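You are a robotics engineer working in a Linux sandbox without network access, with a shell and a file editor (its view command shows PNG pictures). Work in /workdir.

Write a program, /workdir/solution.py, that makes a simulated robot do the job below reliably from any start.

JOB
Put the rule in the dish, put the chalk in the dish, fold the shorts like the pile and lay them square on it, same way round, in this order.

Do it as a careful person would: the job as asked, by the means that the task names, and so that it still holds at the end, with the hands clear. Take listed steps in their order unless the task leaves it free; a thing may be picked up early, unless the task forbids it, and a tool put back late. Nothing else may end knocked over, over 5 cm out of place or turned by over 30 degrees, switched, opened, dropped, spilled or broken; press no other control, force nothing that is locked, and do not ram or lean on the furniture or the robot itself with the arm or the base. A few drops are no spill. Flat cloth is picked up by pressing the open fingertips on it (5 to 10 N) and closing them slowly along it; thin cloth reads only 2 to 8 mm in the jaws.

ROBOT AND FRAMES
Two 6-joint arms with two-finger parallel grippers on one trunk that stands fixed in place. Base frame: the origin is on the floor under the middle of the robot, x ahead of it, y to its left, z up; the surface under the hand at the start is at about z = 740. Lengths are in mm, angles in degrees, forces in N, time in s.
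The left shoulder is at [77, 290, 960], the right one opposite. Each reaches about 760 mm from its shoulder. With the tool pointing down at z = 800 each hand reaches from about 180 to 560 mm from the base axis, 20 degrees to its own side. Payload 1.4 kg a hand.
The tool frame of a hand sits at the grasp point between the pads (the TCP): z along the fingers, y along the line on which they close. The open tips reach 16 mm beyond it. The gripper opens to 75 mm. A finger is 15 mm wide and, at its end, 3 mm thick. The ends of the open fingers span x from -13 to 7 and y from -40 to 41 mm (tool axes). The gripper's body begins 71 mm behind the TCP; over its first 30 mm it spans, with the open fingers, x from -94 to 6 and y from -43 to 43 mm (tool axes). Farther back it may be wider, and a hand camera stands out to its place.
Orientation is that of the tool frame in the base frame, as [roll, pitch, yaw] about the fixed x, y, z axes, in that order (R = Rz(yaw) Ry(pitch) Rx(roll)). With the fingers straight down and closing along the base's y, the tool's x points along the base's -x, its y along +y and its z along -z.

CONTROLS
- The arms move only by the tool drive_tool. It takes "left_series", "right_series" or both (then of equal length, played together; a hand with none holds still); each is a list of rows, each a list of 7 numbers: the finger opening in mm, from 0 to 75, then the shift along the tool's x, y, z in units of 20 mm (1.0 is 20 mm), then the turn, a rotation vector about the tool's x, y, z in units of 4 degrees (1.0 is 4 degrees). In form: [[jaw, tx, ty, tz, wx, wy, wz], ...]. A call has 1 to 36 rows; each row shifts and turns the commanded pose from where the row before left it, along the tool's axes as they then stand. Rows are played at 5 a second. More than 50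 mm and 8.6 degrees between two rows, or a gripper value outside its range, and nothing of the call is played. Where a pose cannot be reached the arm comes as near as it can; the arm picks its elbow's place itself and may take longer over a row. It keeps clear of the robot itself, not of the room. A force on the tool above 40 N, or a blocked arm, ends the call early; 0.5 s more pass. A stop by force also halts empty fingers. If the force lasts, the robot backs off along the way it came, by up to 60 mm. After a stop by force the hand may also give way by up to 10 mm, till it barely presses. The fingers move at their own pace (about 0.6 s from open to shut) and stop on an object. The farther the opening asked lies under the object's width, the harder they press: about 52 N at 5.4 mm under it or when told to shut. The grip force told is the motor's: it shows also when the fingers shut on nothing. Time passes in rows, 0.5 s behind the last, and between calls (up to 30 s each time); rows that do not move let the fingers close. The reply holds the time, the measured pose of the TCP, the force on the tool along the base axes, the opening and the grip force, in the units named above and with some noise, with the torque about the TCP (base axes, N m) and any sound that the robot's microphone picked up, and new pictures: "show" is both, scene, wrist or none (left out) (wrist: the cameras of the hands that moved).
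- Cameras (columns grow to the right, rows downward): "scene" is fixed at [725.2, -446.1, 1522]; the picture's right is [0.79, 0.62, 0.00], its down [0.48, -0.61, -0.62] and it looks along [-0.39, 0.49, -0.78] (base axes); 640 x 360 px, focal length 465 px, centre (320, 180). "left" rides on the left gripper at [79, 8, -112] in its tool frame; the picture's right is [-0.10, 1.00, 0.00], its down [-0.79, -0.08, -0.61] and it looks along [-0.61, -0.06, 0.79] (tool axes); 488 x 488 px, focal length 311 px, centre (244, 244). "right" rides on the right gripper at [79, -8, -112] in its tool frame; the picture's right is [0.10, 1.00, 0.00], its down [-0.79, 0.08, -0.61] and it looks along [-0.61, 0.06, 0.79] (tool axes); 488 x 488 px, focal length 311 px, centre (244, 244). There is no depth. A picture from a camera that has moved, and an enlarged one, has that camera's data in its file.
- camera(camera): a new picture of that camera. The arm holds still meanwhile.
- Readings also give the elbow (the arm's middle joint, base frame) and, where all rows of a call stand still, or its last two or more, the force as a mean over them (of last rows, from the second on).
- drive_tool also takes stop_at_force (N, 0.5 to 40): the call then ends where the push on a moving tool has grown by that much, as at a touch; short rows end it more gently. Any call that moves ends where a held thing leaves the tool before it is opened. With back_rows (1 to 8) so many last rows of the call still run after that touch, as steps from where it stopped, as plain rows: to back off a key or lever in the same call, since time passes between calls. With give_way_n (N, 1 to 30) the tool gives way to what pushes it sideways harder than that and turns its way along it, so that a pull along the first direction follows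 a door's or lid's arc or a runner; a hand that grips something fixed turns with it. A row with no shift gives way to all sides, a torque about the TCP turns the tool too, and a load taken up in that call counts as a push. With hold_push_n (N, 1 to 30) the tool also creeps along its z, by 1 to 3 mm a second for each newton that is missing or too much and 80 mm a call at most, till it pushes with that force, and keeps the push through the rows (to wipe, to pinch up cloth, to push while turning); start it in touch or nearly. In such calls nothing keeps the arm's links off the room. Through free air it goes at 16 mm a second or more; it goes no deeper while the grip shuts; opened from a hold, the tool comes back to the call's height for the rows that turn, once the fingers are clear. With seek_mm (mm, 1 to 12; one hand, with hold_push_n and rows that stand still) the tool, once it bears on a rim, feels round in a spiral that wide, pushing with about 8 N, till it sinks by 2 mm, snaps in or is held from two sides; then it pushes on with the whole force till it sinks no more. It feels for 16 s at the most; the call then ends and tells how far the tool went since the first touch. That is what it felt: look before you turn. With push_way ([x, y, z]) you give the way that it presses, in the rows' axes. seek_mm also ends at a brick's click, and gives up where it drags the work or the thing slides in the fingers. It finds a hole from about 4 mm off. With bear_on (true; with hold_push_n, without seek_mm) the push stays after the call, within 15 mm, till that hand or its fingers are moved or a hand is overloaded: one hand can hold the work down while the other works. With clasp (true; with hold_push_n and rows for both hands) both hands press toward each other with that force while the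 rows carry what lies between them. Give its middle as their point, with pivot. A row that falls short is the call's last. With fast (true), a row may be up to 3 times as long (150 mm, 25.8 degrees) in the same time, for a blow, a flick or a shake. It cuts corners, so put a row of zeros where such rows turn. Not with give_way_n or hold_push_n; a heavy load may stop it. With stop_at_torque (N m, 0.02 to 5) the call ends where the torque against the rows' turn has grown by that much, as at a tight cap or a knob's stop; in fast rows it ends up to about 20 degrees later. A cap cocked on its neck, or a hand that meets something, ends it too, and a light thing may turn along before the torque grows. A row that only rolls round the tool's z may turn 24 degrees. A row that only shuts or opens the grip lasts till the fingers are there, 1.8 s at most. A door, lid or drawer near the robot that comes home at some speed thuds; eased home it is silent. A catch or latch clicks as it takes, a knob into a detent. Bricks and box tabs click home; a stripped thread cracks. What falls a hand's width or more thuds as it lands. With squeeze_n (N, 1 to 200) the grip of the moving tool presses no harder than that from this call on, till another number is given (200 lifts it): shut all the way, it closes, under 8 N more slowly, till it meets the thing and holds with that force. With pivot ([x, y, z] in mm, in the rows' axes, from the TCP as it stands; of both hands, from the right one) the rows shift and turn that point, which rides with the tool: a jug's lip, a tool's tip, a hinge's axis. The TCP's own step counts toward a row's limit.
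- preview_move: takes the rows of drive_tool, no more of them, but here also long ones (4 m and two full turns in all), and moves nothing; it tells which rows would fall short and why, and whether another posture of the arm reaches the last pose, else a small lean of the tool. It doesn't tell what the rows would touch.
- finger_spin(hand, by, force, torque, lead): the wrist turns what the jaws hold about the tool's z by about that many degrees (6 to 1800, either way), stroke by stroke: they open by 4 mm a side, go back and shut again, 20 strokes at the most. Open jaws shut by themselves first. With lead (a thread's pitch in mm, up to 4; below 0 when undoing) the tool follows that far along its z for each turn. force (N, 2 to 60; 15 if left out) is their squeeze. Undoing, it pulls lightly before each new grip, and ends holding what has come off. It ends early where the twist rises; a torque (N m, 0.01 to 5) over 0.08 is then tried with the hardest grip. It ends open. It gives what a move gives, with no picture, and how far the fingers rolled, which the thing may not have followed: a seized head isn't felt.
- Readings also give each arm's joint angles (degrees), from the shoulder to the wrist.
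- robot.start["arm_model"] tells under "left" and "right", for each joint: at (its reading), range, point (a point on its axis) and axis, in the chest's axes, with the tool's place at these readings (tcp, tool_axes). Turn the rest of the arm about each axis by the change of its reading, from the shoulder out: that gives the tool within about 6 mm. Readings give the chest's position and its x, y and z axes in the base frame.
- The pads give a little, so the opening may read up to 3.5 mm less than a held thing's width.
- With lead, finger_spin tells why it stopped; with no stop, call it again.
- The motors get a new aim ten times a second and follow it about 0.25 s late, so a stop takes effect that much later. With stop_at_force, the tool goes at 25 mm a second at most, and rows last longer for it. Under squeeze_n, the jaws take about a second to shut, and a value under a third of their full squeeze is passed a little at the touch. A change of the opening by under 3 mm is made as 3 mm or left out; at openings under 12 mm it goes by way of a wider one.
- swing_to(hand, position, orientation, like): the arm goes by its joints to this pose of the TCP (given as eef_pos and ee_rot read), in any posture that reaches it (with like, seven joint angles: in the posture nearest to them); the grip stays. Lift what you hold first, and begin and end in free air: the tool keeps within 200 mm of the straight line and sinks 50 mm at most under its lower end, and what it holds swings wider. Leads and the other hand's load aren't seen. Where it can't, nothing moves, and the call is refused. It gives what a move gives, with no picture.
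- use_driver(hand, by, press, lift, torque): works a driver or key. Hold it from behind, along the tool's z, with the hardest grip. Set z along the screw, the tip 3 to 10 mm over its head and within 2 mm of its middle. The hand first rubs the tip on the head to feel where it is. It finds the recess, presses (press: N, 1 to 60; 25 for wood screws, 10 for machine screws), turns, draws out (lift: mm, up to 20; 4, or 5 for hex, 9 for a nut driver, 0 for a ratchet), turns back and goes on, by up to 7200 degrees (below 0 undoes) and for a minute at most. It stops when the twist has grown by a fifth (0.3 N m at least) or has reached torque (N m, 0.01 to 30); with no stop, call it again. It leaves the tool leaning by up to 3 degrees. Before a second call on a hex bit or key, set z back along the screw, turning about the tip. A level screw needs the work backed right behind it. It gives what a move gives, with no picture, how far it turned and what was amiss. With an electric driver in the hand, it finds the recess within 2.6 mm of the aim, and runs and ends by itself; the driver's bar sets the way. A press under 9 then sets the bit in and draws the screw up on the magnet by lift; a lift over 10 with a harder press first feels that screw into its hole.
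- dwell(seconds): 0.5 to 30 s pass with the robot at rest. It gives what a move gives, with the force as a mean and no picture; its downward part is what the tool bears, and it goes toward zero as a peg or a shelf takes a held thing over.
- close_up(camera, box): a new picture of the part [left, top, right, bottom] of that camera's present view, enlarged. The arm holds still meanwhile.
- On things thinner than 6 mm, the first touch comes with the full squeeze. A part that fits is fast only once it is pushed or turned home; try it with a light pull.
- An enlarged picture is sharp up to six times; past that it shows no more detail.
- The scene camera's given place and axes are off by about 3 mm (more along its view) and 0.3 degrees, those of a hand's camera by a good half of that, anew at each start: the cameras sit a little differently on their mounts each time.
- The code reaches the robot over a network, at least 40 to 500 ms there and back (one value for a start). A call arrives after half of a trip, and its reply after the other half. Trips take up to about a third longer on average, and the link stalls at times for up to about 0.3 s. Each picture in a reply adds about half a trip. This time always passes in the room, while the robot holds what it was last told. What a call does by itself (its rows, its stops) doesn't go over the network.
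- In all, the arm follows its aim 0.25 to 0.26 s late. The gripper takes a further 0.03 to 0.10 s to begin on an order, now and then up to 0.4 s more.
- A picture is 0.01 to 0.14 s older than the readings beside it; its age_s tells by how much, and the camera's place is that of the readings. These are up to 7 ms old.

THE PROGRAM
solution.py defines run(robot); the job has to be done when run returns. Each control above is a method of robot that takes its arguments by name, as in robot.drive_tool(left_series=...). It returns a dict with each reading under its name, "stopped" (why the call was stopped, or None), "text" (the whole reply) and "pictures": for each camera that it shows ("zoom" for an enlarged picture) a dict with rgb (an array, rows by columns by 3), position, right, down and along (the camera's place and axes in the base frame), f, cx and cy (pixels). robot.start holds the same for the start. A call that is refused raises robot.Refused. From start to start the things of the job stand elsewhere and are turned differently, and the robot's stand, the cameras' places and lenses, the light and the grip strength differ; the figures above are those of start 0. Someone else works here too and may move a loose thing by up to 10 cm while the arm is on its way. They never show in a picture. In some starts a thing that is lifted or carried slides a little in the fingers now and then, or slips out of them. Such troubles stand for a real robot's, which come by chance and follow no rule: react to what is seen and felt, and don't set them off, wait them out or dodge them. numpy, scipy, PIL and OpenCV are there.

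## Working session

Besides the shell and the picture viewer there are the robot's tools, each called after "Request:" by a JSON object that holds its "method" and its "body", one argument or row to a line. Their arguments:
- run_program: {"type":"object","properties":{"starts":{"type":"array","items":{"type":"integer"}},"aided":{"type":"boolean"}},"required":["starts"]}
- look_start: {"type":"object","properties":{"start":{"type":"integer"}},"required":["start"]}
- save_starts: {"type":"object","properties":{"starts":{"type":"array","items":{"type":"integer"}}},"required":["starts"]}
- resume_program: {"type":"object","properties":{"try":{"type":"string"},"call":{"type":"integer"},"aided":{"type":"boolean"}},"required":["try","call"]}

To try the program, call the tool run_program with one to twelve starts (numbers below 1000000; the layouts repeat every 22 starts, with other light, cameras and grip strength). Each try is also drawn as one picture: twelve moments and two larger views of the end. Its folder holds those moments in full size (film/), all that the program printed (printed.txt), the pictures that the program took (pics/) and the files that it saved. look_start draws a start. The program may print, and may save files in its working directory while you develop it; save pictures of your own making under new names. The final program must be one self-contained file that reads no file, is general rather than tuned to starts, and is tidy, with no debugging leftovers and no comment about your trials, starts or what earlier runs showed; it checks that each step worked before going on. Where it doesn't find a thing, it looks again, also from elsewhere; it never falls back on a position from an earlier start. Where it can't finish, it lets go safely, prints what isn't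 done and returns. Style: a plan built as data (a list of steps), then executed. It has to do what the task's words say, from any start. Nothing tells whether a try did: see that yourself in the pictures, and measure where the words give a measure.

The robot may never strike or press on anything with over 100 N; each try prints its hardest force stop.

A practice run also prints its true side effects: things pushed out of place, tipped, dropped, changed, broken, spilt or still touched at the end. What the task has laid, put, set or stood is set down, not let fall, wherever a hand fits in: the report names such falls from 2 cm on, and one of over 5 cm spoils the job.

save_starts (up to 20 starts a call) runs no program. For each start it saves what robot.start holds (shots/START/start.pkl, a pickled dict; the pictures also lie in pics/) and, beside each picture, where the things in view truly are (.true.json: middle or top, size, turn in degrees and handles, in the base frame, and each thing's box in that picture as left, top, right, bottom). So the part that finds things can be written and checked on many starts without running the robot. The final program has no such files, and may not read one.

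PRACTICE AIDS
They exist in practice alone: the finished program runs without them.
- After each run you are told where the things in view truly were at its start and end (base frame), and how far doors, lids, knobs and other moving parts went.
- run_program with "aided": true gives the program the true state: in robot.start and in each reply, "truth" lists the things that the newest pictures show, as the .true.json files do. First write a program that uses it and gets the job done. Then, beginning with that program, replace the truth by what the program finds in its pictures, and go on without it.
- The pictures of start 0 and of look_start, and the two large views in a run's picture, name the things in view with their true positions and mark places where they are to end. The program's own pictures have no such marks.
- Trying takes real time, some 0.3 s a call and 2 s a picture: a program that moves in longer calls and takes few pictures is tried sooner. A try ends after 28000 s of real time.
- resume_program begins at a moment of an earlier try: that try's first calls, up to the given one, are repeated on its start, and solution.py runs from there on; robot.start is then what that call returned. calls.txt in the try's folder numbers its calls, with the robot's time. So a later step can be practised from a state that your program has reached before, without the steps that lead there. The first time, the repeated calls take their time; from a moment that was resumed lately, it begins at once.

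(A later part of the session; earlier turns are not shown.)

```bash
cd /workdir && ls src dev | head -150 && wc -l src/*.py && cat src/h_plan.py
```

```text
dev:
F.npy
ct.py
devlib.py
e1.py
e10.py
e11.py
e12.py
e13.py
e14.py
e15.py
e16.py
e17.py
e18.py
e19.py
e2.py
e20.py
e21.py
e22.py
e23.py
e24.py
e25.py
e26.py
e27.py
e3.py
e4.py
e5.py
e6.py
e7.py
e8.py
e9.py
fin.py
kin.py
last.py
layouts.pkl
lib.py
lint.py
mk.sh
off.py
ol.py
ortho.py
outline.npy
outline2.npy
p1.py
poses.pkl
poses2.pkl
pv.py
r1.py
s1.py
s1c.py
s1d.py
s2.py
score.py
sheet.py
src_037
src_039
src_040
src_041
src_042
src_049
src_050
src_054
src_056
sum.sh
t1.py
t10.py
t11.py
t12.py
t13.py
t14.py
t15.py
t16.py
t17.py
t18.py
t19.py
t2.py
t20.py
t21.py
t22.py
t23.py
t24.py
t25.py
t26.py
t27.py
t3.py
t30.py
t31.py
t32.py
t33.py
t34.py
t35.py
t36.py
t37.py
t38.py
t39.py
t4.py
t40.py
t41.py
t42.py
t43.py
t44.py
t45.py
t46.py
t47.py
t48.py
t49.py
t5.py
t50.py
t51.py
t52.py
t53.py
t54.py
t55.py
t56.py
t57.py
t58.py
t59.py
t6.py
t60.py
t61.py
t62.py
t63.py
t64.py
t65.py
t66.py
t67.py
t68.py
t69.py
t7.py
t70.py
t71.py
t72.py
t8.py
t9.py
tl.py
tow2.py
towdata.py
towfit.py
tows.pkl
tows2.pkl
truepose.py
v.py
views.pkl
watch.pkl

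src:
a_head.py
b_arm.py
c_vision.py
d_hands.py
  131 src/a_head.py
  174 src/b_arm.py
  259 src/c_vision.py
  114 src/d_hands.py
  189 src/e_things.py
  227 src/f_cloth.py
  153 src/g_pile.py
   44 src/h_plan.py
 1291 total
# ---------------------------------------------------------------- the plan

Step = namedtuple('Step', 'words action arguments', defaults=[()])

PLAN = [
    Step('look the table over', survey),
    Step('put the rule in the dish', put_in_dish, (RULE, True)),
    Step('put the chalk in the dish', put_in_dish, (CHALK, False)),
    Step('make room at the side of the shorts', make_room),
    Step('fold the shorts lengthwise', fold_lengthwise),
    Step('check that fold', locate_halved),
    Step('measure the pile', measure_pile),
    Step('make way for the tow', make_way),
    Step('fold the shorts across', fold_across),
    Step('check that fold', locate_folded),
    Step('lay the shorts on the pile', lay_on_pile),
    Step('check the pile', check_pile),
    Step('check the dish', check_dish),
]


def let_go(hands):
    """Sets down whatever is held, and takes the hands away."""
    for side in SIDES:
        try:
            if hands.holds(side):
                hands.touch(side, 4)
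                hands.grip(side, min(hands.arms[side].width + 25, 75))
            if hands.pose(side).tip[2] < TABLE + 120:
                hands.withdraw(side)
        except (Failed, hands.robot.Refused) as trouble:
            print(f'The {side} hand is not clear: {trouble}')


def run(robot):
    job = Job(robot)
    for index, step in enumerate(PLAN):
        try:
            step.action(job, *step.arguments)
        except (Failed, robot.Refused) as trouble:
            print(f'Stopped, because {trouble}. Not done: ' + '; '.join(step.words for step in PLAN[index:]) + '.')
            let_go(job.hands)
            return
    print('The job is done.')
```

```bash
cd /workdir && cat src/a_head.py src/b_arm.py
```

```text
"""Puts the rule and the chalk in the dish, folds the shorts like the pile and lays them on it.

Lengths are in mm. Angles of hands and things are in degrees, joint angles in radians. All
poses are true poses in the base frame: the arms' joint offsets are found first, from pictures.
"""
from collections import namedtuple
from itertools import product

import cv2
import numpy as np
from scipy.ndimage import binary_fill_holes, gaussian_filter1d
from scipy.optimize import least_squares, minimize
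from scipy.spatial import cKDTree
from scipy.spatial.transform import Rotation

TABLE = 740.                   # height of the table top
WORKSPACE = np.array([[120., -1100.], [960., 520.]])
PLATE = (180., 885.)           # the robot's mounting plate, with a margin: below this x and this z
FINGER = 16.                   # how far the fingertips reach beyond the TCP
UP = np.array([0., 0., 1.])
SIDES = ('left', 'right')

Pose = namedtuple('Pose', 'tip axes jaw')
Thing = namedtuple('Thing', 'name hues dimmest length width height')

RULE = Thing('rule', (38, 62), .15, 125., 16., 22.)
CHALK = Thing('chalk', (200, 245), .15, 75., 22., 22.)
DISH = Thing('dish', (0, 34), .28, 170., 120., 28.)      # dimmer orange is only its reflection on the robot
CLOTH_HUES = (62, 125)
DISH_FLOOR = 4.                # above the table
GRIP_HEIGHT = 6.               # of the fingertips above a small thing's foot
FINGER_ROOM = 34.              # that a finger needs between the shorts and the dish
TOW_ROOM = 500.                # that a tow needs between the spine of the shorts and that of the pile
TOW_REACH = 695.               # how far from its foot an arm can hold cloth with the hand leaning out
TRAILER_LENGTH = 195.          # towed shorts follow the grip like a trailer of this length,
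TRAILER_SKEW = 8.              # which runs straight when pulled by this much off their diagonal,
TRAILER_CLIMB = -6.2           # and turns by this much as it climbs the pile
TOW_AIM = 0., 7., -1.5         # shift and turn from the pile's frame that make up for the give of the cloth
TOW_WARP = .5                  # for each degree of their widest swing, the shorts trail this much farther behind
HEM_CLEARANCE = -45.           # the grip crosses the pile's spine this near its end, so the hems miss that corner
EDGE_BITE = dict(left=41, right=44)      # cloth between the open fingers; more of it rolls up as they close
FOLDING_PLACE = (445, -28), -5     # with the crotch here and so turned, both hands reach both sides of the fold
CARRY_HEIGHT = 45.             # by which a small thing is lifted

# Poses in free air, as fingertip x, y, z and yaw, pitch, roll. The survey's bend each joint both ways.
PARKED = dict(left=(290, 300, 1000, 0, 12, 0), right=(270, -600, 980, -50, 12, 0))
SURVEY = dict(
    left=[(290, 30, 1040, 25, -35, -45), (260, 10, 1070, 50, -15, -30), (290, -40, 1070, -65, 25, 30),
          (310, 20, 840, -50, 40, -30), (430, -40, 920, -145, -35, 35), (560, 70, 870, -115, 30, 40),
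          (450, 110, 1060, -130, 5, 25), (300, 250, 990, -95, 30, 25)],
    right=[(280, -360, 950, -10, 0, 20), (260, -20, 880, -5, 5, -15), (250, -160, 940, 110, -35, -35),
           (520, -210, 870, 90, 5, 0), (410, -380, 940, 90, -25, -25), (510, -380, 1060, 95, 10, -30),
           (500, -220, 980, -80, 0, 15), (350, -260, 960, -115, -20, 40)])


class Failed(Exception):
    """A step that cannot be finished."""


# ---------------------------------------------------------------- geometry

def wrap(angle, full=360.):
    return (angle + full / 2) % full - full / 2


def heading(vector):
    return np.degrees(np.arctan2(vector[1], vector[0]))


def norm(vectors):
    return np.linalg.norm(vectors, axis=-1)


def raised(points, z):
    """Points of the plan at height z."""
    points = np.asarray(points, float)
    return np.concatenate([points, np.broadcast_to(z, points.shape[:-1])[..., None]], -1)


def tool_axes(yaw, pitch=0., roll=0.):
    """Fingers down and closing across yaw; pitch leans the tips along yaw, roll to its left."""
    angles = np.stack(np.broadcast_arrays(yaw, roll, np.negative(pitch)), -1)
    return Rotation.from_euler('ZXY', angles, degrees=True).as_matrix() @ np.diag([-1., 1., -1.])


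def backed(pose, back=0., up=0., jaw=None):
    """A pose drawn back along the fingers and raised."""
    return Pose(pose.tip - back * pose.axes[:, 2] + up * UP, pose.axes, jaw)


def shifted(pose, shift, up=0.):
    """A pose moved along the table and raised."""
    return pose._replace(tip=pose.tip + raised(shift, up))


def chain(screws, amounts):
    """The rigid motion (turn, shift) of a chain of joints, and where its screws then lie."""
    turn, shift, moved = np.eye(3), np.zeros(3), []
    for screw, amount in zip(screws, amounts):
        axis, slide = screw[:3], screw[3:]
        moved.append(np.r_[turn @ axis, turn @ slide + np.cross(shift, turn @ axis)])
        step = Rotation.from_rotvec(axis * amount).as_matrix()
        shift = shift + turn @ ((np.eye(3) - step) @ np.cross(axis, slide) if axis.any() else slide * amount)
        turn = turn @ step
    return turn, shift, np.array(moved)


def free_screws(centre):
    """Three slides and three turns about a point."""
    return np.block([[np.zeros((3, 3)), np.eye(3)], [np.eye(3), np.cross(centre, np.eye(3))]])


class Frame:
    """A place and a direction on the table: u runs along the direction, v to its left."""

    def __init__(self, origin, angle):
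        self.origin, self.angle = np.array(origin, float), float(angle)
        self.u = np.array([np.cos(np.radians(angle)), np.sin(np.radians(angle))])
        self.v = np.array([-self.u[1], self.u[0]])
        self.axes = np.array([self.u, self.v])

    def world(self, points):
        return self.origin + np.asarray(points, float) @ self.axes

    def local(self, points):
        return (np.asarray(points, float)[..., :2] - self.origin) @ self.axes.T

    def moved(self, u=0., v=0., turn=0.):
        return Frame(self.world([u, v]), self.angle + turn)


# ---------------------------------------------------------------- arms

class Arm:
    """Kinematics and state of one arm.

    Its error is what the readings leave out: a shift and turn of its foot, an offset of each
    joint, and a shift and turn of its camera. The joints also sag under the hand's weight.
    """

    spread = np.r_[7, 4, 2, np.radians([.4, 1.2, .6, .1, 1.2, .3, 2, 1.7, 2]), [1.5] * 3, np.radians([.2] * 3)]
    jitter = np.r_[[.8] * 3, np.radians([.12] * 3)]
    softness = np.radians([0, .23, -.32, .96, .79, 1.74]) / 300      # per mm of lever
    camera, gaze = np.array([79., 0., -128.]), np.array([-.39, 0., .92])      # from the tips, tool axes
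    hull = np.array([[106, y, -138] for y in (-25, 25)] + [[-44, y, -216] for y in (-45, 45)]
                    + [[x, y, -87] for x in (-94, 6) for y in (-43, 43)], float)

    def __init__(self, start, side):
        model = start['arm_model'][side]
        real = norm(model['axis']) > .5
        chest = UP * round(start['chest position'][2])
        axis = np.array(model['axis'])[real]
        axis /= norm(axis)[:, None]
        point = np.array(model['point'])[real] + chest
        self.side, self.error = side, np.zeros(18)
        self.limits = np.radians(model['range'])[real]
        self.foot, self.screws = free_screws(point[0]), np.c_[axis, np.cross(point, axis)]
        self.home_joints = np.radians(model['at'])[real]
        self.home_axes = Rotation.from_matrix(np.transpose(model['tool_axes'])).as_matrix()
        self.home_tip = model['tcp'] + chest + FINGER * self.home_axes[:, 2]

        wrist = point[5] + axis[5] * (axis[5] @ (point[4] - point[5]))
        self.wrist = self.home_axes.T @ (wrist - self.home_tip)
        self.base, self.knots = point[0, :2], point[1:4]
        self.shoulder = norm(point[1, :2] - self.base), point[1, 2]
        self.links = norm(np.diff([point[1], point[2], point[3], wrist], axis=0))
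        fingers = self.home_axes[:, 2]
        self.senses = np.sign([axis[0, 2], 1, 1, 1, axis[4] @ np.cross(fingers, axis[1]), axis[5] @ fingers])
        self.zeros = np.zeros(6)
        self.zeros = self.home_joints - self.inverse(self.home_tip, self.home_axes)[0]
        self.read(start)
        self.command = self.joints

    def read(self, reply):
        axes = Rotation.from_euler('xyz', reply[self.side + '_ee_rot'], degrees=True).as_matrix()
        self.joints = self.inverse(reply[self.side + '_eef_pos'] + FINGER * axes[:, 2], axes)[0]
        self.width = reply[self.side + '_gripper_width']

    def forward(self, joints):
        turn, shift, _ = chain(self.screws, joints - self.home_joints)
        return turn @ self.home_tip + shift, turn @ self.home_axes

    def inverse(self, tip, axes):
        """Joint angles for (stacked) poses, and how many mm of stretch the arm has left."""
        wrist = tip + axes @ self.wrist
        swivel = np.arctan2(wrist[..., 1] - self.base[1], wrist[..., 0] - self.base[0])
        out = np.stack([np.cos(swivel), np.sin(swivel), 0 * swivel], -1)
        fingers = axes[..., 2]
        pitch = np.arctan2((fingers * out).sum(-1), -fingers[..., 2])
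        swing = np.arcsin(np.clip((fingers * np.cross(UP, out)).sum(-1), -1, 1))
        hinge = out * np.cos(pitch)[..., None] + UP * np.sin(pitch)[..., None]
        roll = np.arctan2((axes[..., 1] * hinge).sum(-1), -(axes[..., 0] * hinge).sum(-1))
        upper, fore, hand = self.links
        ahead = norm(wrist[..., :2] - self.base) - self.shoulder[0] - hand * np.sin(pitch)
        above = wrist[..., 2] - self.shoulder[1] + hand * np.cos(pitch)
        span = np.hypot(ahead, above)
        elbow = np.arccos(np.clip((span ** 2 - upper ** 2 - fore ** 2) / (2 * upper * fore), -1, 1))
        lean = np.arctan2(ahead, above) - np.arctan2(fore * np.sin(elbow), upper + fore * np.cos(elbow))
        joints = np.stack([swivel, lean, elbow, np.pi - pitch - lean - elbow, swing, roll], -1)
        return wrap(joints * self.senses + self.zeros, 2 * np.pi), upper + fore - span

    def solve(self, tip, axes):
        """The readings at which the hand truly has this pose, and the room (mm or degrees) to a limit."""
        turn, shift, _ = chain(self.foot, self.error[:6])
        joints, stretch = self.inverse((tip - shift) @ turn, turn.T @ axes)
        joints = joints - self.error[6:12]
        room = np.degrees(np.minimum(joints - self.limits[:, 0], self.limits[:, 1] - joints))
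        return joints, np.minimum(room.min(-1), stretch)

    def sag(self, joints):
        turn, shift, screws = chain(self.screws, joints - self.home_joints)
        return -self.softness * (np.cross(screws[:, :3], turn @ self.home_tip + shift) + screws[:, 3:])[:, 2]

    def true(self, joints):
        """The pose that the hand truly has at these readings."""
        turn, shift, _ = chain(self.foot, self.error[:6])
        tip, axes = self.forward(joints + self.error[6:12] + self.sag(joints))
        return Pose(turn @ tip + shift, turn @ axes, None)

    def rebase(self, shift):
        """Notes that the commanded pose lies elsewhere than was thought."""
        tip, axes = self.forward(self.command)
        self.command = self.inverse(tip + shift, axes)[0]

    def camera_chain(self, place):
        """The screws through which the error moves the camera as it now stands, and their sag."""
        turn, _, screws = chain(self.screws, self.joints - self.home_joints)
        axes = (turn @ self.home_axes).T
        mount = np.block([[np.zeros((3, 3)), axes], [axes, np.cross(place, axes)]])
        return np.r_[self.foot, screws, mount], np.r_[np.zeros(6), self.sag(self.joints), np.zeros(6)]

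    def lean(self, tip, yaw, pitch=0., roll=0., level=1., room=8., floor=TABLE + 18):
        """The pitch and roll nearest to the given ones with which the hand gets to tip, or None.

        level is how much more the roll counts than the pitch; the hand's body stays above floor.
        """
        pitches, rolls = (grid.ravel() for grid in np.meshgrid(pitch + np.arange(-60, 61, 2.),
                                                               roll + np.arange(-60, 61, 2.)))
        axes = tool_axes(yaw, pitches, rolls)
        x, _, z = (tip + self.hull @ axes.transpose(0, 2, 1)).T
        fits = (self.solve(tip, axes)[1] > room) & (z > np.where(x < PLATE[0], PLATE[1], floor)).all(0)
        strain = np.maximum(25 - self.inverse(tip, axes)[1], 0)      # a straight arm misreads its forces
        best = np.where(fits, (pitches - pitch) ** 2 + level * (rolls - roll) ** 2 + strain ** 2 / 2, np.inf).argmin()
        return (pitches[best], rolls[best]) if fits.any() else None

    def reach(self, tip, yaw, pitch=0., roll=0., jaw=None, short=0, **terms):
        """A pose at tip that leans as nearly as asked. If need be, it stays short of tip by up to that much."""
        inward = raised(Frame(self.base, heading(self.base - tip[:2])).u, 0)
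        for by in range(0, short + 1, 5):
            lean = self.lean(tip + by * inward, yaw, pitch, roll, **terms)
            if lean:
                return Pose(tip + by * inward, tool_axes(yaw, *lean), jaw)
        raise Failed(f'the {self.side} hand cannot reach {tip.round()}')

    def aim(self, target, place, other):
        """A pose in free air, clear of the other arm, whose camera looks at target from near place, or None."""
        yaws, pitches, rolls, scales = (grid.ravel() for grid in np.meshgrid(
            np.arange(-180, 180, 10.), np.arange(-45, 46, 7.5), np.arange(-45, 46, 7.5), [.8, 1., 1.25, 1.6]))
        axes = tool_axes(yaws, pitches, rolls)
        cameras = target - axes @ self.gaze * (norm(place - target) * scales)[:, None]
        tips = cameras - axes @ self.camera
        joints, room = self.solve(tips, axes)
        parts = np.stack([tips, cameras, tips + axes @ self.wrist])
        free = ((room > 12) & (parts[..., 2] > TABLE + 120).all(0) & (parts[..., 0] > PLATE[0] + 30).all(0)
                & (cKDTree(other.balls()[:, :3]).query(parts)[0] > 170).all(0))
        best = np.where(free, norm(cameras - place) + 12 * norm(joints - self.joints), np.inf).argmin()
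        return Pose(tips[best], axes[best], 75.) if free.any() else None

    def balls(self):
        """Spheres (x, y, z, radius) that roughly cover the arm as it now stands."""
        knots = [turn @ point + shift for count, point in enumerate(self.knots, 1)
                 for turn, shift, _ in [chain(self.screws[:count], self.joints - self.home_joints)]]
        tip, axes = self.forward(self.joints)
        knots += [tip + axes @ self.wrist, tip + axes @ [-44, 0, -150]]
        limbs = raised(np.linspace(knots[:-1], knots[1:], 9).reshape(-1, 3), 48.)
        back = np.tile(np.linspace(0, 110, 16), 2)
        radii, signs = 5 + .2 * back, np.repeat([1, -1], 16)
        fingers = np.c_[-.08 * back, signs * (self.width / 2 + radii - 4), -back, radii]
        hand = np.r_[fingers, [[-12, y, -105, 30] for y in range(-45, 46, 15)]]
        return np.r_[limbs, np.c_[tip + hand[:, :3] @ axes.T, hand[:, 3]]]

    def between(self, first, last, count, by_joints):
        """The joint readings along a way in count equal parts, both ends included."""
        parts = np.linspace(0, 1, count + 1)[:, None]
        if by_joints:
            way = self.solve(*first[:2])[0] * (1 - parts) + self.solve(*last[:2])[0] * parts
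        else:
            turn = Rotation.from_matrix(first.axes.T @ last.axes).as_rotvec()
            axes = first.axes @ Rotation.from_rotvec(turn * parts).as_matrix()
            way = self.solve(first.tip * (1 - parts) + last.tip * parts, axes)[0]
        way = way - self.sag(way[0]) * (1 - parts) - self.sag(way[-1]) * parts
        return np.clip(way, self.limits[:, 0] + .02, self.limits[:, 1] - .02)

    def steps(self, way):
        """The shifts (mm) and turns (degrees) of the TCP, in its own axes, along joint readings."""
        tips, axes = map(np.array, zip(*map(self.forward, way)))
        shifts = np.einsum('nji,nj->ni', axes[:-1], np.diff(tips - FINGER * axes[..., 2], axis=0))
        return shifts, Rotation.from_matrix(axes[:-1].transpose(0, 2, 1) @ axes[1:]).as_rotvec(degrees=True)

    def count(self, first, last, step, by_joints):
        """How many rows of at most step mm a way takes."""
        shifts, turns = self.steps(self.between(first, last, 12, by_joints))
        return int(12 * max(norm(shifts).max() / step, norm(turns).max() / 7)) + 1
```

```bash
cd /workdir && cat src/c_vision.py src/d_hands.py
```

```text
# ---------------------------------------------------------------- pictures

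Rim = namedtuple('Rim', 'points normals slopes blur')


class FixedCamera:
    """The scene camera: its error is a small shift and turn."""

    spread = np.r_[[3.] * 3, np.radians([.3] * 3)]
    jitter = spread / 100

    def __init__(self):
        self.error = np.zeros(6)

    def camera_chain(self, place):
        return free_screws(place), np.zeros(6)


class Sight:
    """A picture, sorted into cloth, bare table and bright colours, with its camera's true place."""

    def __init__(self, picture, holder, balls):
        self.holder, self.slack = holder, np.zeros(6)
        self.focal, self.centre = picture['f'], np.array([picture['cx'], picture['cy']])
        self.read_place = np.array(picture['position'])
        self.read_axes = np.c_[picture['right'], picture['down'], picture['along']]
        screws, self.sag = holder.camera_chain(self.read_place)
        self.screws = np.r_[screws, free_screws(self.read_place)]
        self.correct()

        image = cv2.GaussianBlur(picture['rgb'].astype(np.float32), (0, 0), .9)
        pale = image.min(-1)
        white = np.median(image[pale >= np.percentile(pale, 94)], axis=0)
        if white.min() < .8 * white.max():
            white = np.full(3, 210, np.float32)
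        self.hue, self.saturation, self.value = cv2.split(cv2.cvtColor(image / white, cv2.COLOR_RGB2HSV))
        self.cloth = self.coloured(CLOTH_HUES, .16, .08) & (self.saturation < .7)
        robot = np.zeros(pale.shape, np.uint8)
        for (right, down, depth), radius in zip((balls[:, :3] - self.read_place) @ self.read_axes, balls[:, 3]):
            if depth > radius:
                middle = self.centre + self.focal * np.array([right, down]) / depth
                cv2.circle(robot, middle.astype(int).tolist(), int(self.focal * radius / depth), 1, -1)
        self.bare = (self.saturation < .2) & (self.value > .36) & ~self.coloured(CLOTH_HUES, .06) & (robot == 0)

    def correct(self):
        turn, shift, _ = chain(self.screws, np.r_[self.holder.error + self.sag, self.slack])
        self.place, self.axes = turn @ self.read_place + shift, turn @ self.read_axes

    def coloured(self, hues, saturation, value=.15):
        mask = (self.hue >= hues[0]) & (self.hue < hues[1]) & (self.saturation > saturation) & (self.value > value)
        return cv2.morphologyEx(mask.astype(np.uint8), cv2.MORPH_OPEN, np.ones((3, 3))) > 0

    def mask(self, thing):
        """The pixels of a thing. The rule is glossy: a pale patch amid the dish is a glare on it."""
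        mask = self.coloured(thing.hues, .42, thing.dimmest)
        if thing == RULE:
            amid = binary_fill_holes(self.coloured((0, RULE.hues[1]), .42))
            mask |= amid & (self.value > .7) & (self.saturation <= .42) & ((self.hue > 36) | (self.saturation < .2))
        return cv2.morphologyEx(mask.astype(np.uint8), cv2.MORPH_CLOSE, np.ones((5, 5))) > 0

    def ground(self, pixels, z):
        """Where the rays through these pixels meet the level z."""
        rays = raised((pixels + .5 - self.centre) / self.focal, 1.) @ self.axes.T
        return self.place[:2] + rays[..., :2] * (z - self.place[2]) / np.minimum(rays[..., 2:], -.01)

    def pixels(self, points):
        seen = (points - self.place) @ self.axes
        return self.centre - .5 + self.focal * seen[..., :2] / np.maximum(seen[..., 2:], 1.)

    @staticmethod
    def at(mask, pixels):
        column, row = np.moveaxis(np.round(pixels).astype(int), -1, 0)
        inside = (row >= 0) & (row < mask.shape[0]) & (column >= 0) & (column < mask.shape[1])
        return inside & mask[row * inside, column * inside]

    def rim(self, z, doubt=2.5, radius=3.):
        """Where cloth borders on the bare table, for rounded edges at height z, give or take doubt."""
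        pixels, outward = [np.zeros((0, 2))], [np.zeros((0, 2))]
        for contour in cv2.findContours(self.cloth.astype(np.uint8), cv2.RETR_LIST, cv2.CHAIN_APPROX_NONE)[0]:
            if len(contour) > 60:
                line = gaussian_filter1d(contour[:, 0].astype(float), 2.5, axis=0, mode='wrap')
                normal = (np.roll(line, -2, 0) - np.roll(line, 2, 0))[:, ::-1] * [-1, 1]
                normal /= norm(normal)[:, None] + 1e-9
                clear = self.at(self.bare, line + 4 * normal) | self.at(self.bare, line + 7 * normal)
                pixels.append((line + .5 * normal)[clear][::3])
                outward.append(normal[clear][::3])
        pixels, outward = np.vstack(pixels), np.vstack(outward)
        points = self.ground(pixels, z)
        normals = (self.ground(pixels + outward[:, ::-1] * [-1, 1], z) - points)[:, ::-1] * [-1, 1]
        normals /= norm(normals)[:, None] + 1e-9
        grain = ((self.ground(pixels + outward, z) - points) * normals).sum(1)
        normals *= np.sign(grain)[:, None]
        slopes = ((points - self.place[:2]) * normals).sum(1) / (self.place[2] - z)
        points = points - normals * (radius * (np.hypot(1, slopes) - 1))[:, None]
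        blur = np.sqrt(1 + (.6 * grain) ** 2 + (doubt * slopes) ** 2)
        good = (np.abs(slopes) < 2.5) & (np.abs(grain) < 6)
        return Rim(points[good], normals[good], slopes[good], blur[good])

    def box(self, thing, z=TABLE):
        """The frame of a thing that stands at height z, if the picture shows all of it."""
        contours = cv2.findContours(self.mask(thing).astype(np.uint8), cv2.RETR_EXTERNAL, cv2.CHAIN_APPROX_SIMPLE)[0]
        parts = sorted(contours, key=cv2.contourArea, reverse=True)[:3]
        for contour in parts + [np.vstack(parts[:count]) for count in range(2, len(parts) + 1)]:
            hull = cv2.convexHull(contour)[:, 0]
            low, high = (self.ground(hull, level).astype(np.float32) for level in (z, z + thing.height))
            area, shared = cv2.intersectConvexConvex(low, high)
            if area > 0:
                middle, (length, width), angle = cv2.minAreaRect(shared)
                if length < width:
                    length, width, angle = width, length, angle + 90
                frame = Frame(middle, wrap(angle, 180))
                if shared[:, 0, 0].min() < PLATE[0] - 10 and .75 * thing.length < length < thing.length:
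                    frame, length = frame.moved(u=(length - thing.length) / 2), thing.length    # end under the plate
                if (-14 < length - thing.length < 10 and abs(width - thing.width) < 9
                        and (WORKSPACE[0] < middle).all() and (middle < WORKSPACE[1]).all()):
                    return frame
        return None

    def shows(self, thing, frame):
        """Whether the thing's colour is seen along much of the place where it is thought to lie."""
        line = frame.world(np.linspace([-thing.length / 2, 0], [thing.length / 2, 0], 20))
        return self.at(self.mask(thing), self.pixels(raised(line, TABLE + thing.height * .7))).mean() > .55

    def agrees(self, thing, frame):
        """Whether the picture shows no bare table where the thing is thought to stand, and it nowhere else."""
        half = np.array([thing.length, thing.width]) / 2
        inner = frame.world(np.mgrid[-1:1:15j, -1:1:15j].reshape(2, -1).T * (half - 8))
        pixels = np.argwhere(self.mask(thing))[::7, ::-1]
        beyond = np.min([(np.abs(frame.local(self.ground(pixels, z))) - half).max(1)
                         for z in (TABLE, TABLE + thing.height / 2, TABLE + thing.height)], axis=0)
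        bare = self.at(self.bare & ~self.mask(RULE), self.pixels(raised(inner, TABLE + thing.height)))
        return len(pixels) > 50 and ((beyond > 9) & (beyond < 120)).mean() < .02 and bare.mean() < .03


def pairs(rim, points, normals, gate):
    """For each point of a rim, the nearest given point that faces the same way, and whether it is near."""
    distance, nearest = cKDTree(np.c_[points, normals * gate * 1.5]).query(np.c_[rim.points, rim.normals * gate * 1.5])
    return nearest, distance < gate + 6


def calibrate(sights, within=None, gates=(50, 40, 30, 20, 12, 8, 5, 5)):
    """Finds the errors of arms and scene camera that make all sights agree on the cloth's outline."""
    holders = list(dict.fromkeys(sight.holder for sight in sights))
    parts = [holder.error for holder in holders] + [sight.slack for sight in sights]
    spread = np.concatenate([holder.spread for holder in holders] + [sight.holder.jitter for sight in sights])
    columns = np.split(np.arange(len(spread)), np.cumsum([len(part) for part in parts])[:-1])
    for gate in gates:
        views = []
        for index, sight in enumerate(sights):
            rim = sight.rim(TABLE + 4)
            if within is not None:
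                rim = Rim(*(part[within(rim.points)] for part in rim))
            if len(rim.points) > 10:
                plane = raised(rim.normals, rim.slopes)
                own = np.r_[columns[holders.index(sight.holder)], columns[len(holders) + index]]
                effects = np.zeros((len(plane), len(spread)))
                effects[:, own] = np.c_[np.cross(raised(rim.points, TABLE + 4), plane), plane] @ sight.screws.T
                views.append((rim, effects))
        matrix, pull = np.diag(spread ** -2), -np.concatenate(parts) / spread ** 2
        for index, (rim, effects) in enumerate(views):
            for other, other_effects in views[:index]:
                nearest, near = pairs(rim, other.points, other.normals, gate)
                misses = ((rim.points - other.points[nearest]) * rim.normals).sum(1)
                noise = rim.blur ** 2 + other.blur[nearest] ** 2
                weights = near / (noise + misses ** 2 * noise / (noise + gate ** 2 / 9)) / (3 * len(views))
                rows = effects - other_effects[nearest]
                matrix += rows.T @ (rows * weights[:, None])
                pull -= rows.T @ (misses * weights)
        change = np.linalg.solve(matrix, pull)
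        for part, own in zip(parts, columns):
            part += change[own]
        for sight in sights:
            sight.correct()


def patches(sights, z=TABLE + 4, cell=2.):
    """The outlines of the patches of cloth that the sights show at height z, the largest first."""
    plan = np.stack(np.meshgrid(*(np.arange(low, high, cell) for low, high in WORKSPACE.T)), -1)
    points, votes = raised(plan, z), 0.
    for sight in sights:
        pixels = sight.pixels(points)
        sharpness = (sight.focal * (sight.place[2] - z) / norm(points - sight.place) ** 2) ** 2
        votes += sharpness * (sight.at(sight.cloth, pixels) * 1. - sight.at(sight.bare, pixels))
    mask = cv2.morphologyEx((votes > 0).astype(np.uint8), cv2.MORPH_OPEN, np.ones((5, 5)))
    contours = sorted(cv2.findContours(mask, cv2.RETR_EXTERNAL, cv2.CHAIN_APPROX_NONE)[0], key=cv2.contourArea)
    return [WORKSPACE[0] + cell * gaussian_filter1d(contour[:, 0].astype(float), 1.5, axis=0, mode='wrap')
            for contour in contours[::-1] if cv2.contourArea(contour) * cell ** 2 > 15000]


def outward(outline):
    """The outward normals of a closed outline."""
    normals = (np.roll(outline, -3, 0) - np.roll(outline, 3, 0))[:, ::-1] * [-1, 1]
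    return normals / norm(normals)[:, None] * np.sign((normals * (outline - outline.mean(0))).sum())


def straight(first, last):
    """The points of a straight edge and its normals, which point to its left."""
    points = np.linspace(first, last, int(norm(np.subtract(last, first)) / 2) + 2)
    return points, np.tile(Frame(first, heading(points[1] - points[0])).v, (len(points), 1))


def track(sights, frame, edges, z, doubt=2.5, rise=1., least_slope=-3., first_gate=40., trust=(40., 40., 10.)):
    """Moves a frame till its edges (points, normals) lie on the rims of cloth that the sights show.

    The edges lie at height z, all of them give or take rise, each one give or take doubt.
    trust is how far the frame's u, v and angle may be off beforehand.
    Returns the frame, how unsure these three still are, and the edges' height.
    """
    points, normals = (np.vstack(part) for part in zip(*edges))
    rim = Rim(*(np.concatenate(part) for part in zip(*(sight.rim(z, doubt) for sight in sights))))
    rim = Rim(*(part[rim.slopes > least_slope] for part in rim))
    moved, prior = np.zeros(4), np.diag(np.r_[trust, rise] ** -2.)
    for gate in np.geomspace(first_gate, 5, 9):
        seen = rim._replace(points=frame.local(rim.points - moved[3] * rim.slopes[:, None] * rim.normals),
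                            normals=rim.normals @ frame.axes.T)
        nearest, near = pairs(seen, points, normals, gate)
        on, facing = points[nearest], normals[nearest]
        misses = ((seen.points - on) * facing).sum(1)
        weights = near / (rim.blur ** 2 + misses ** 2 * rim.blur ** 2 / (rim.blur ** 2 + gate ** 2 / 9)) / 10
        rows = np.c_[facing, np.radians(on[:, 0] * facing[:, 1] - on[:, 1] * facing[:, 0]), rim.slopes]
        unsure = np.linalg.inv(prior + rows.T @ (rows * weights[:, None]))
        change = unsure @ (rows.T @ (misses * weights) - prior @ moved)
        frame, moved = frame.moved(*change[:3]), moved + change
    return frame, np.sqrt(np.diag(unsure))[:3], z + moved[3]


class Shorts:
    """The shape of shorts that lie open, in a frame at the crotch with u toward the waist."""

    def __init__(self, outline):
        tree, middle = cKDTree(outline), outline.mean(0)

        def lopsided(guess):
            frame = Frame(middle, guess[0]).moved(v=guess[1])
            return np.minimum(tree.query(frame.world(frame.local(outline[::4]) * [1, -1]))[0], 20).mean()

        first = min(((angle, 0.) for angle in range(-90, 90, 3)), key=lopsided)
        fit = minimize(lopsided, first, method='Nelder-Mead', options=dict(initial_simplex=first + 3 * np.eye(3, 2)))
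        frame = Frame(middle, fit.x[0]).moved(v=fit.x[1])
        local = frame.local(outline)
        self.frame = frame.moved(u=local[np.abs(local[:, 1]) < 4, 0].min())
        self.points = self.frame.local(outline)
        self.normals = outward(self.points)
        self.waist = np.median(self.points[(self.normals[:, 0] > .9) & (np.abs(self.points[:, 1]) < 150), 0])
        self.width = np.abs(self.points[:, 1]).max()
        seam = self.points[(self.normals[:, 1] > .6) & (self.points[:, 1] > self.width / 2)]
        self.seam = seam[np.argsort(seam[:, 0])]
        self.hem = self.seam[0, 0]
        self.lie_open = fit.fun < 6 and self.hem < -80 and abs(self.frame.angle) < 35

    def side(self, u):
        """How far the left side seam lies from the middle line."""
        return np.interp(u, *self.seam.T)

    def right_half(self):
        keep = self.points[:, 1] < -110
        return self.points[keep], self.normals[keep]


# ---------------------------------------------------------------- moving

class Hands:
    """Moves both arms in true poses and takes pictures."""

    def __init__(self, robot):
        self.robot, self.scene = robot, FixedCamera()
        self.arms = {side: Arm(robot.start, side) for side in SIDES}
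        self.jaws = {side: 75. for side in SIDES}

    def pose(self, side):
        return self.arms[side].true(self.arms[side].joints)

    def aimed(self, side):
        """The pose that a hand was last told to take."""
        return self.arms[side].true(self.arms[side].command)

    def holds(self, side, least=1.):
        return self.jaws[side] == 0 and self.arms[side].width > least

    def look(self, *cameras):
        balls = np.vstack([arm.balls() for arm in self.arms.values()])
        return [Sight(self.robot.camera(camera=name)['pictures'][name], self.arms.get(name, self.scene), balls)
                for name in cameras]

    def look_at(self, side, target, offset):
        """Takes a picture of target from about that far off, if the hand can get there."""
        pose = self.arms[side].aim(target, target + offset, self.arms[SIDES[side == 'left']])
        if pose is None:
            return []
        self.travel(**{side: pose})
        return self.look(side)

    def play(self, rows, **options):
        """Plays rows of any number. Tells why they stopped early, if so."""
        for first in range(0, len(next(iter(rows.values()))), 36):
            reply = self.robot.drive_tool(**{side + '_series': series[first:first + 36]
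                                             for side, series in rows.items()}, **options)
            for arm in self.arms.values():
                arm.read(reply)
            if reply['stopped']:
                break
        for arm in map(self.arms.get, rows):
            if reply['stopped'] or 'out of reach' in reply['text'] and np.abs(arm.joints - arm.command).max() > .07:
                arm.command = arm.joints
            elif 'hold_push_n' in options:
                arm.rebase(UP * (arm.forward(arm.joints)[0] - arm.forward(arm.command)[0]))
        return reply['stopped']

    def move(self, keys, step=30., by_joints=False, rest=0, **options):
        """Drives the hands through their lists of key poses, in step, then lets them rest for some rows."""
        keys = {side: [self.aimed(side), *poses] for side, poses in keys.items()}
        counts = np.max([[self.arms[side].count(first, last, step, by_joints) for first, last in zip(poses, poses[1:])]
                         for side, poses in keys.items()], axis=0)
        rows = {}
        for side, poses in keys.items():
            arm, way, jaws = self.arms[side], [self.arms[side].command], []
            for first, last, count in zip(poses, poses[1:], counts):
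                self.jaws[side] = self.jaws[side] if last.jaw is None else float(last.jaw)
                way += list(arm.between(first, last, count, by_joints)[1:])
                jaws += [self.jaws[side]] * count
            shifts, turns = arm.steps(way + way[-1:] * rest)
            rows[side] = np.c_[jaws + jaws[-1:] * rest, shifts / 20, turns / 4].tolist()
            arm.command = way[-1]
        return self.play(rows, **options)

    def travel(self, **goals):
        """Swings the hands through free air. Pressing may have left their commands lower than was thought."""
        for side in goals:
            sunk = self.aimed(side).tip[2] - self.pose(side).tip[2]
            if sunk > 9:
                self.arms[side].rebase(-sunk * UP)
        if self.move({side: [goal] for side, goal in goals.items()}, 38., by_joints=True):
            raise Failed('a hand was stopped on its way')

    def settle(self, step=30., **goals):
        """Goes straight to poses in free air, and makes up for what the soft joints stay behind."""
        for _ in range(3):
            stopped = self.move({side: [goal] for side, goal in goals.items()}, step, rest=3)
            misses = {side: self.pose(side).tip - goal.tip for side, goal in goals.items()}
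            if stopped or max(map(norm, misses.values())) < 4.5:
                return stopped
            for side, miss in misses.items():
                self.arms[side].rebase(.6 * miss)

    def grip(self, side, jaw, rows=4, **options):
        self.jaws[side] = float(jaw)
        return self.play({side: [[self.jaws[side]] + [0.] * 6] * rows}, **options)

    def pressing(self, side, force):
        """The options of a call in which the hand presses down with this force."""
        return dict(hold_push_n=force, push_way=(-self.pose(side).axes[2]).tolist())

    def touch(self, side, force):
        """Lets the hand sink until it bears on something. The lighter the push, the slower it sinks."""
        for _ in range(9):
            height = self.pose(side).tip[2]
            self.grip(side, self.jaws[side], 3 if force > 5 else 9, **self.pressing(side, force))
            if height - self.pose(side).tip[2] < 4:
                return
        raise Failed(f'the {side} hand finds nothing under it')

    def withdraw(self, *sides):
        """Draws open hands back along their fingers, and up."""
        for _ in range(2):
            if not self.move({side: [backed(self.aimed(side), 40, 15), backed(self.aimed(side), 60, 70)]
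                              for side in sides}):
                return
        raise Failed('a hand does not come clear')

    def park(self, *sides):
        self.travel(**{side: Pose(np.array(PARKED[side][:3]), tool_axes(*PARKED[side][3:]), 75) for side in sides})
```

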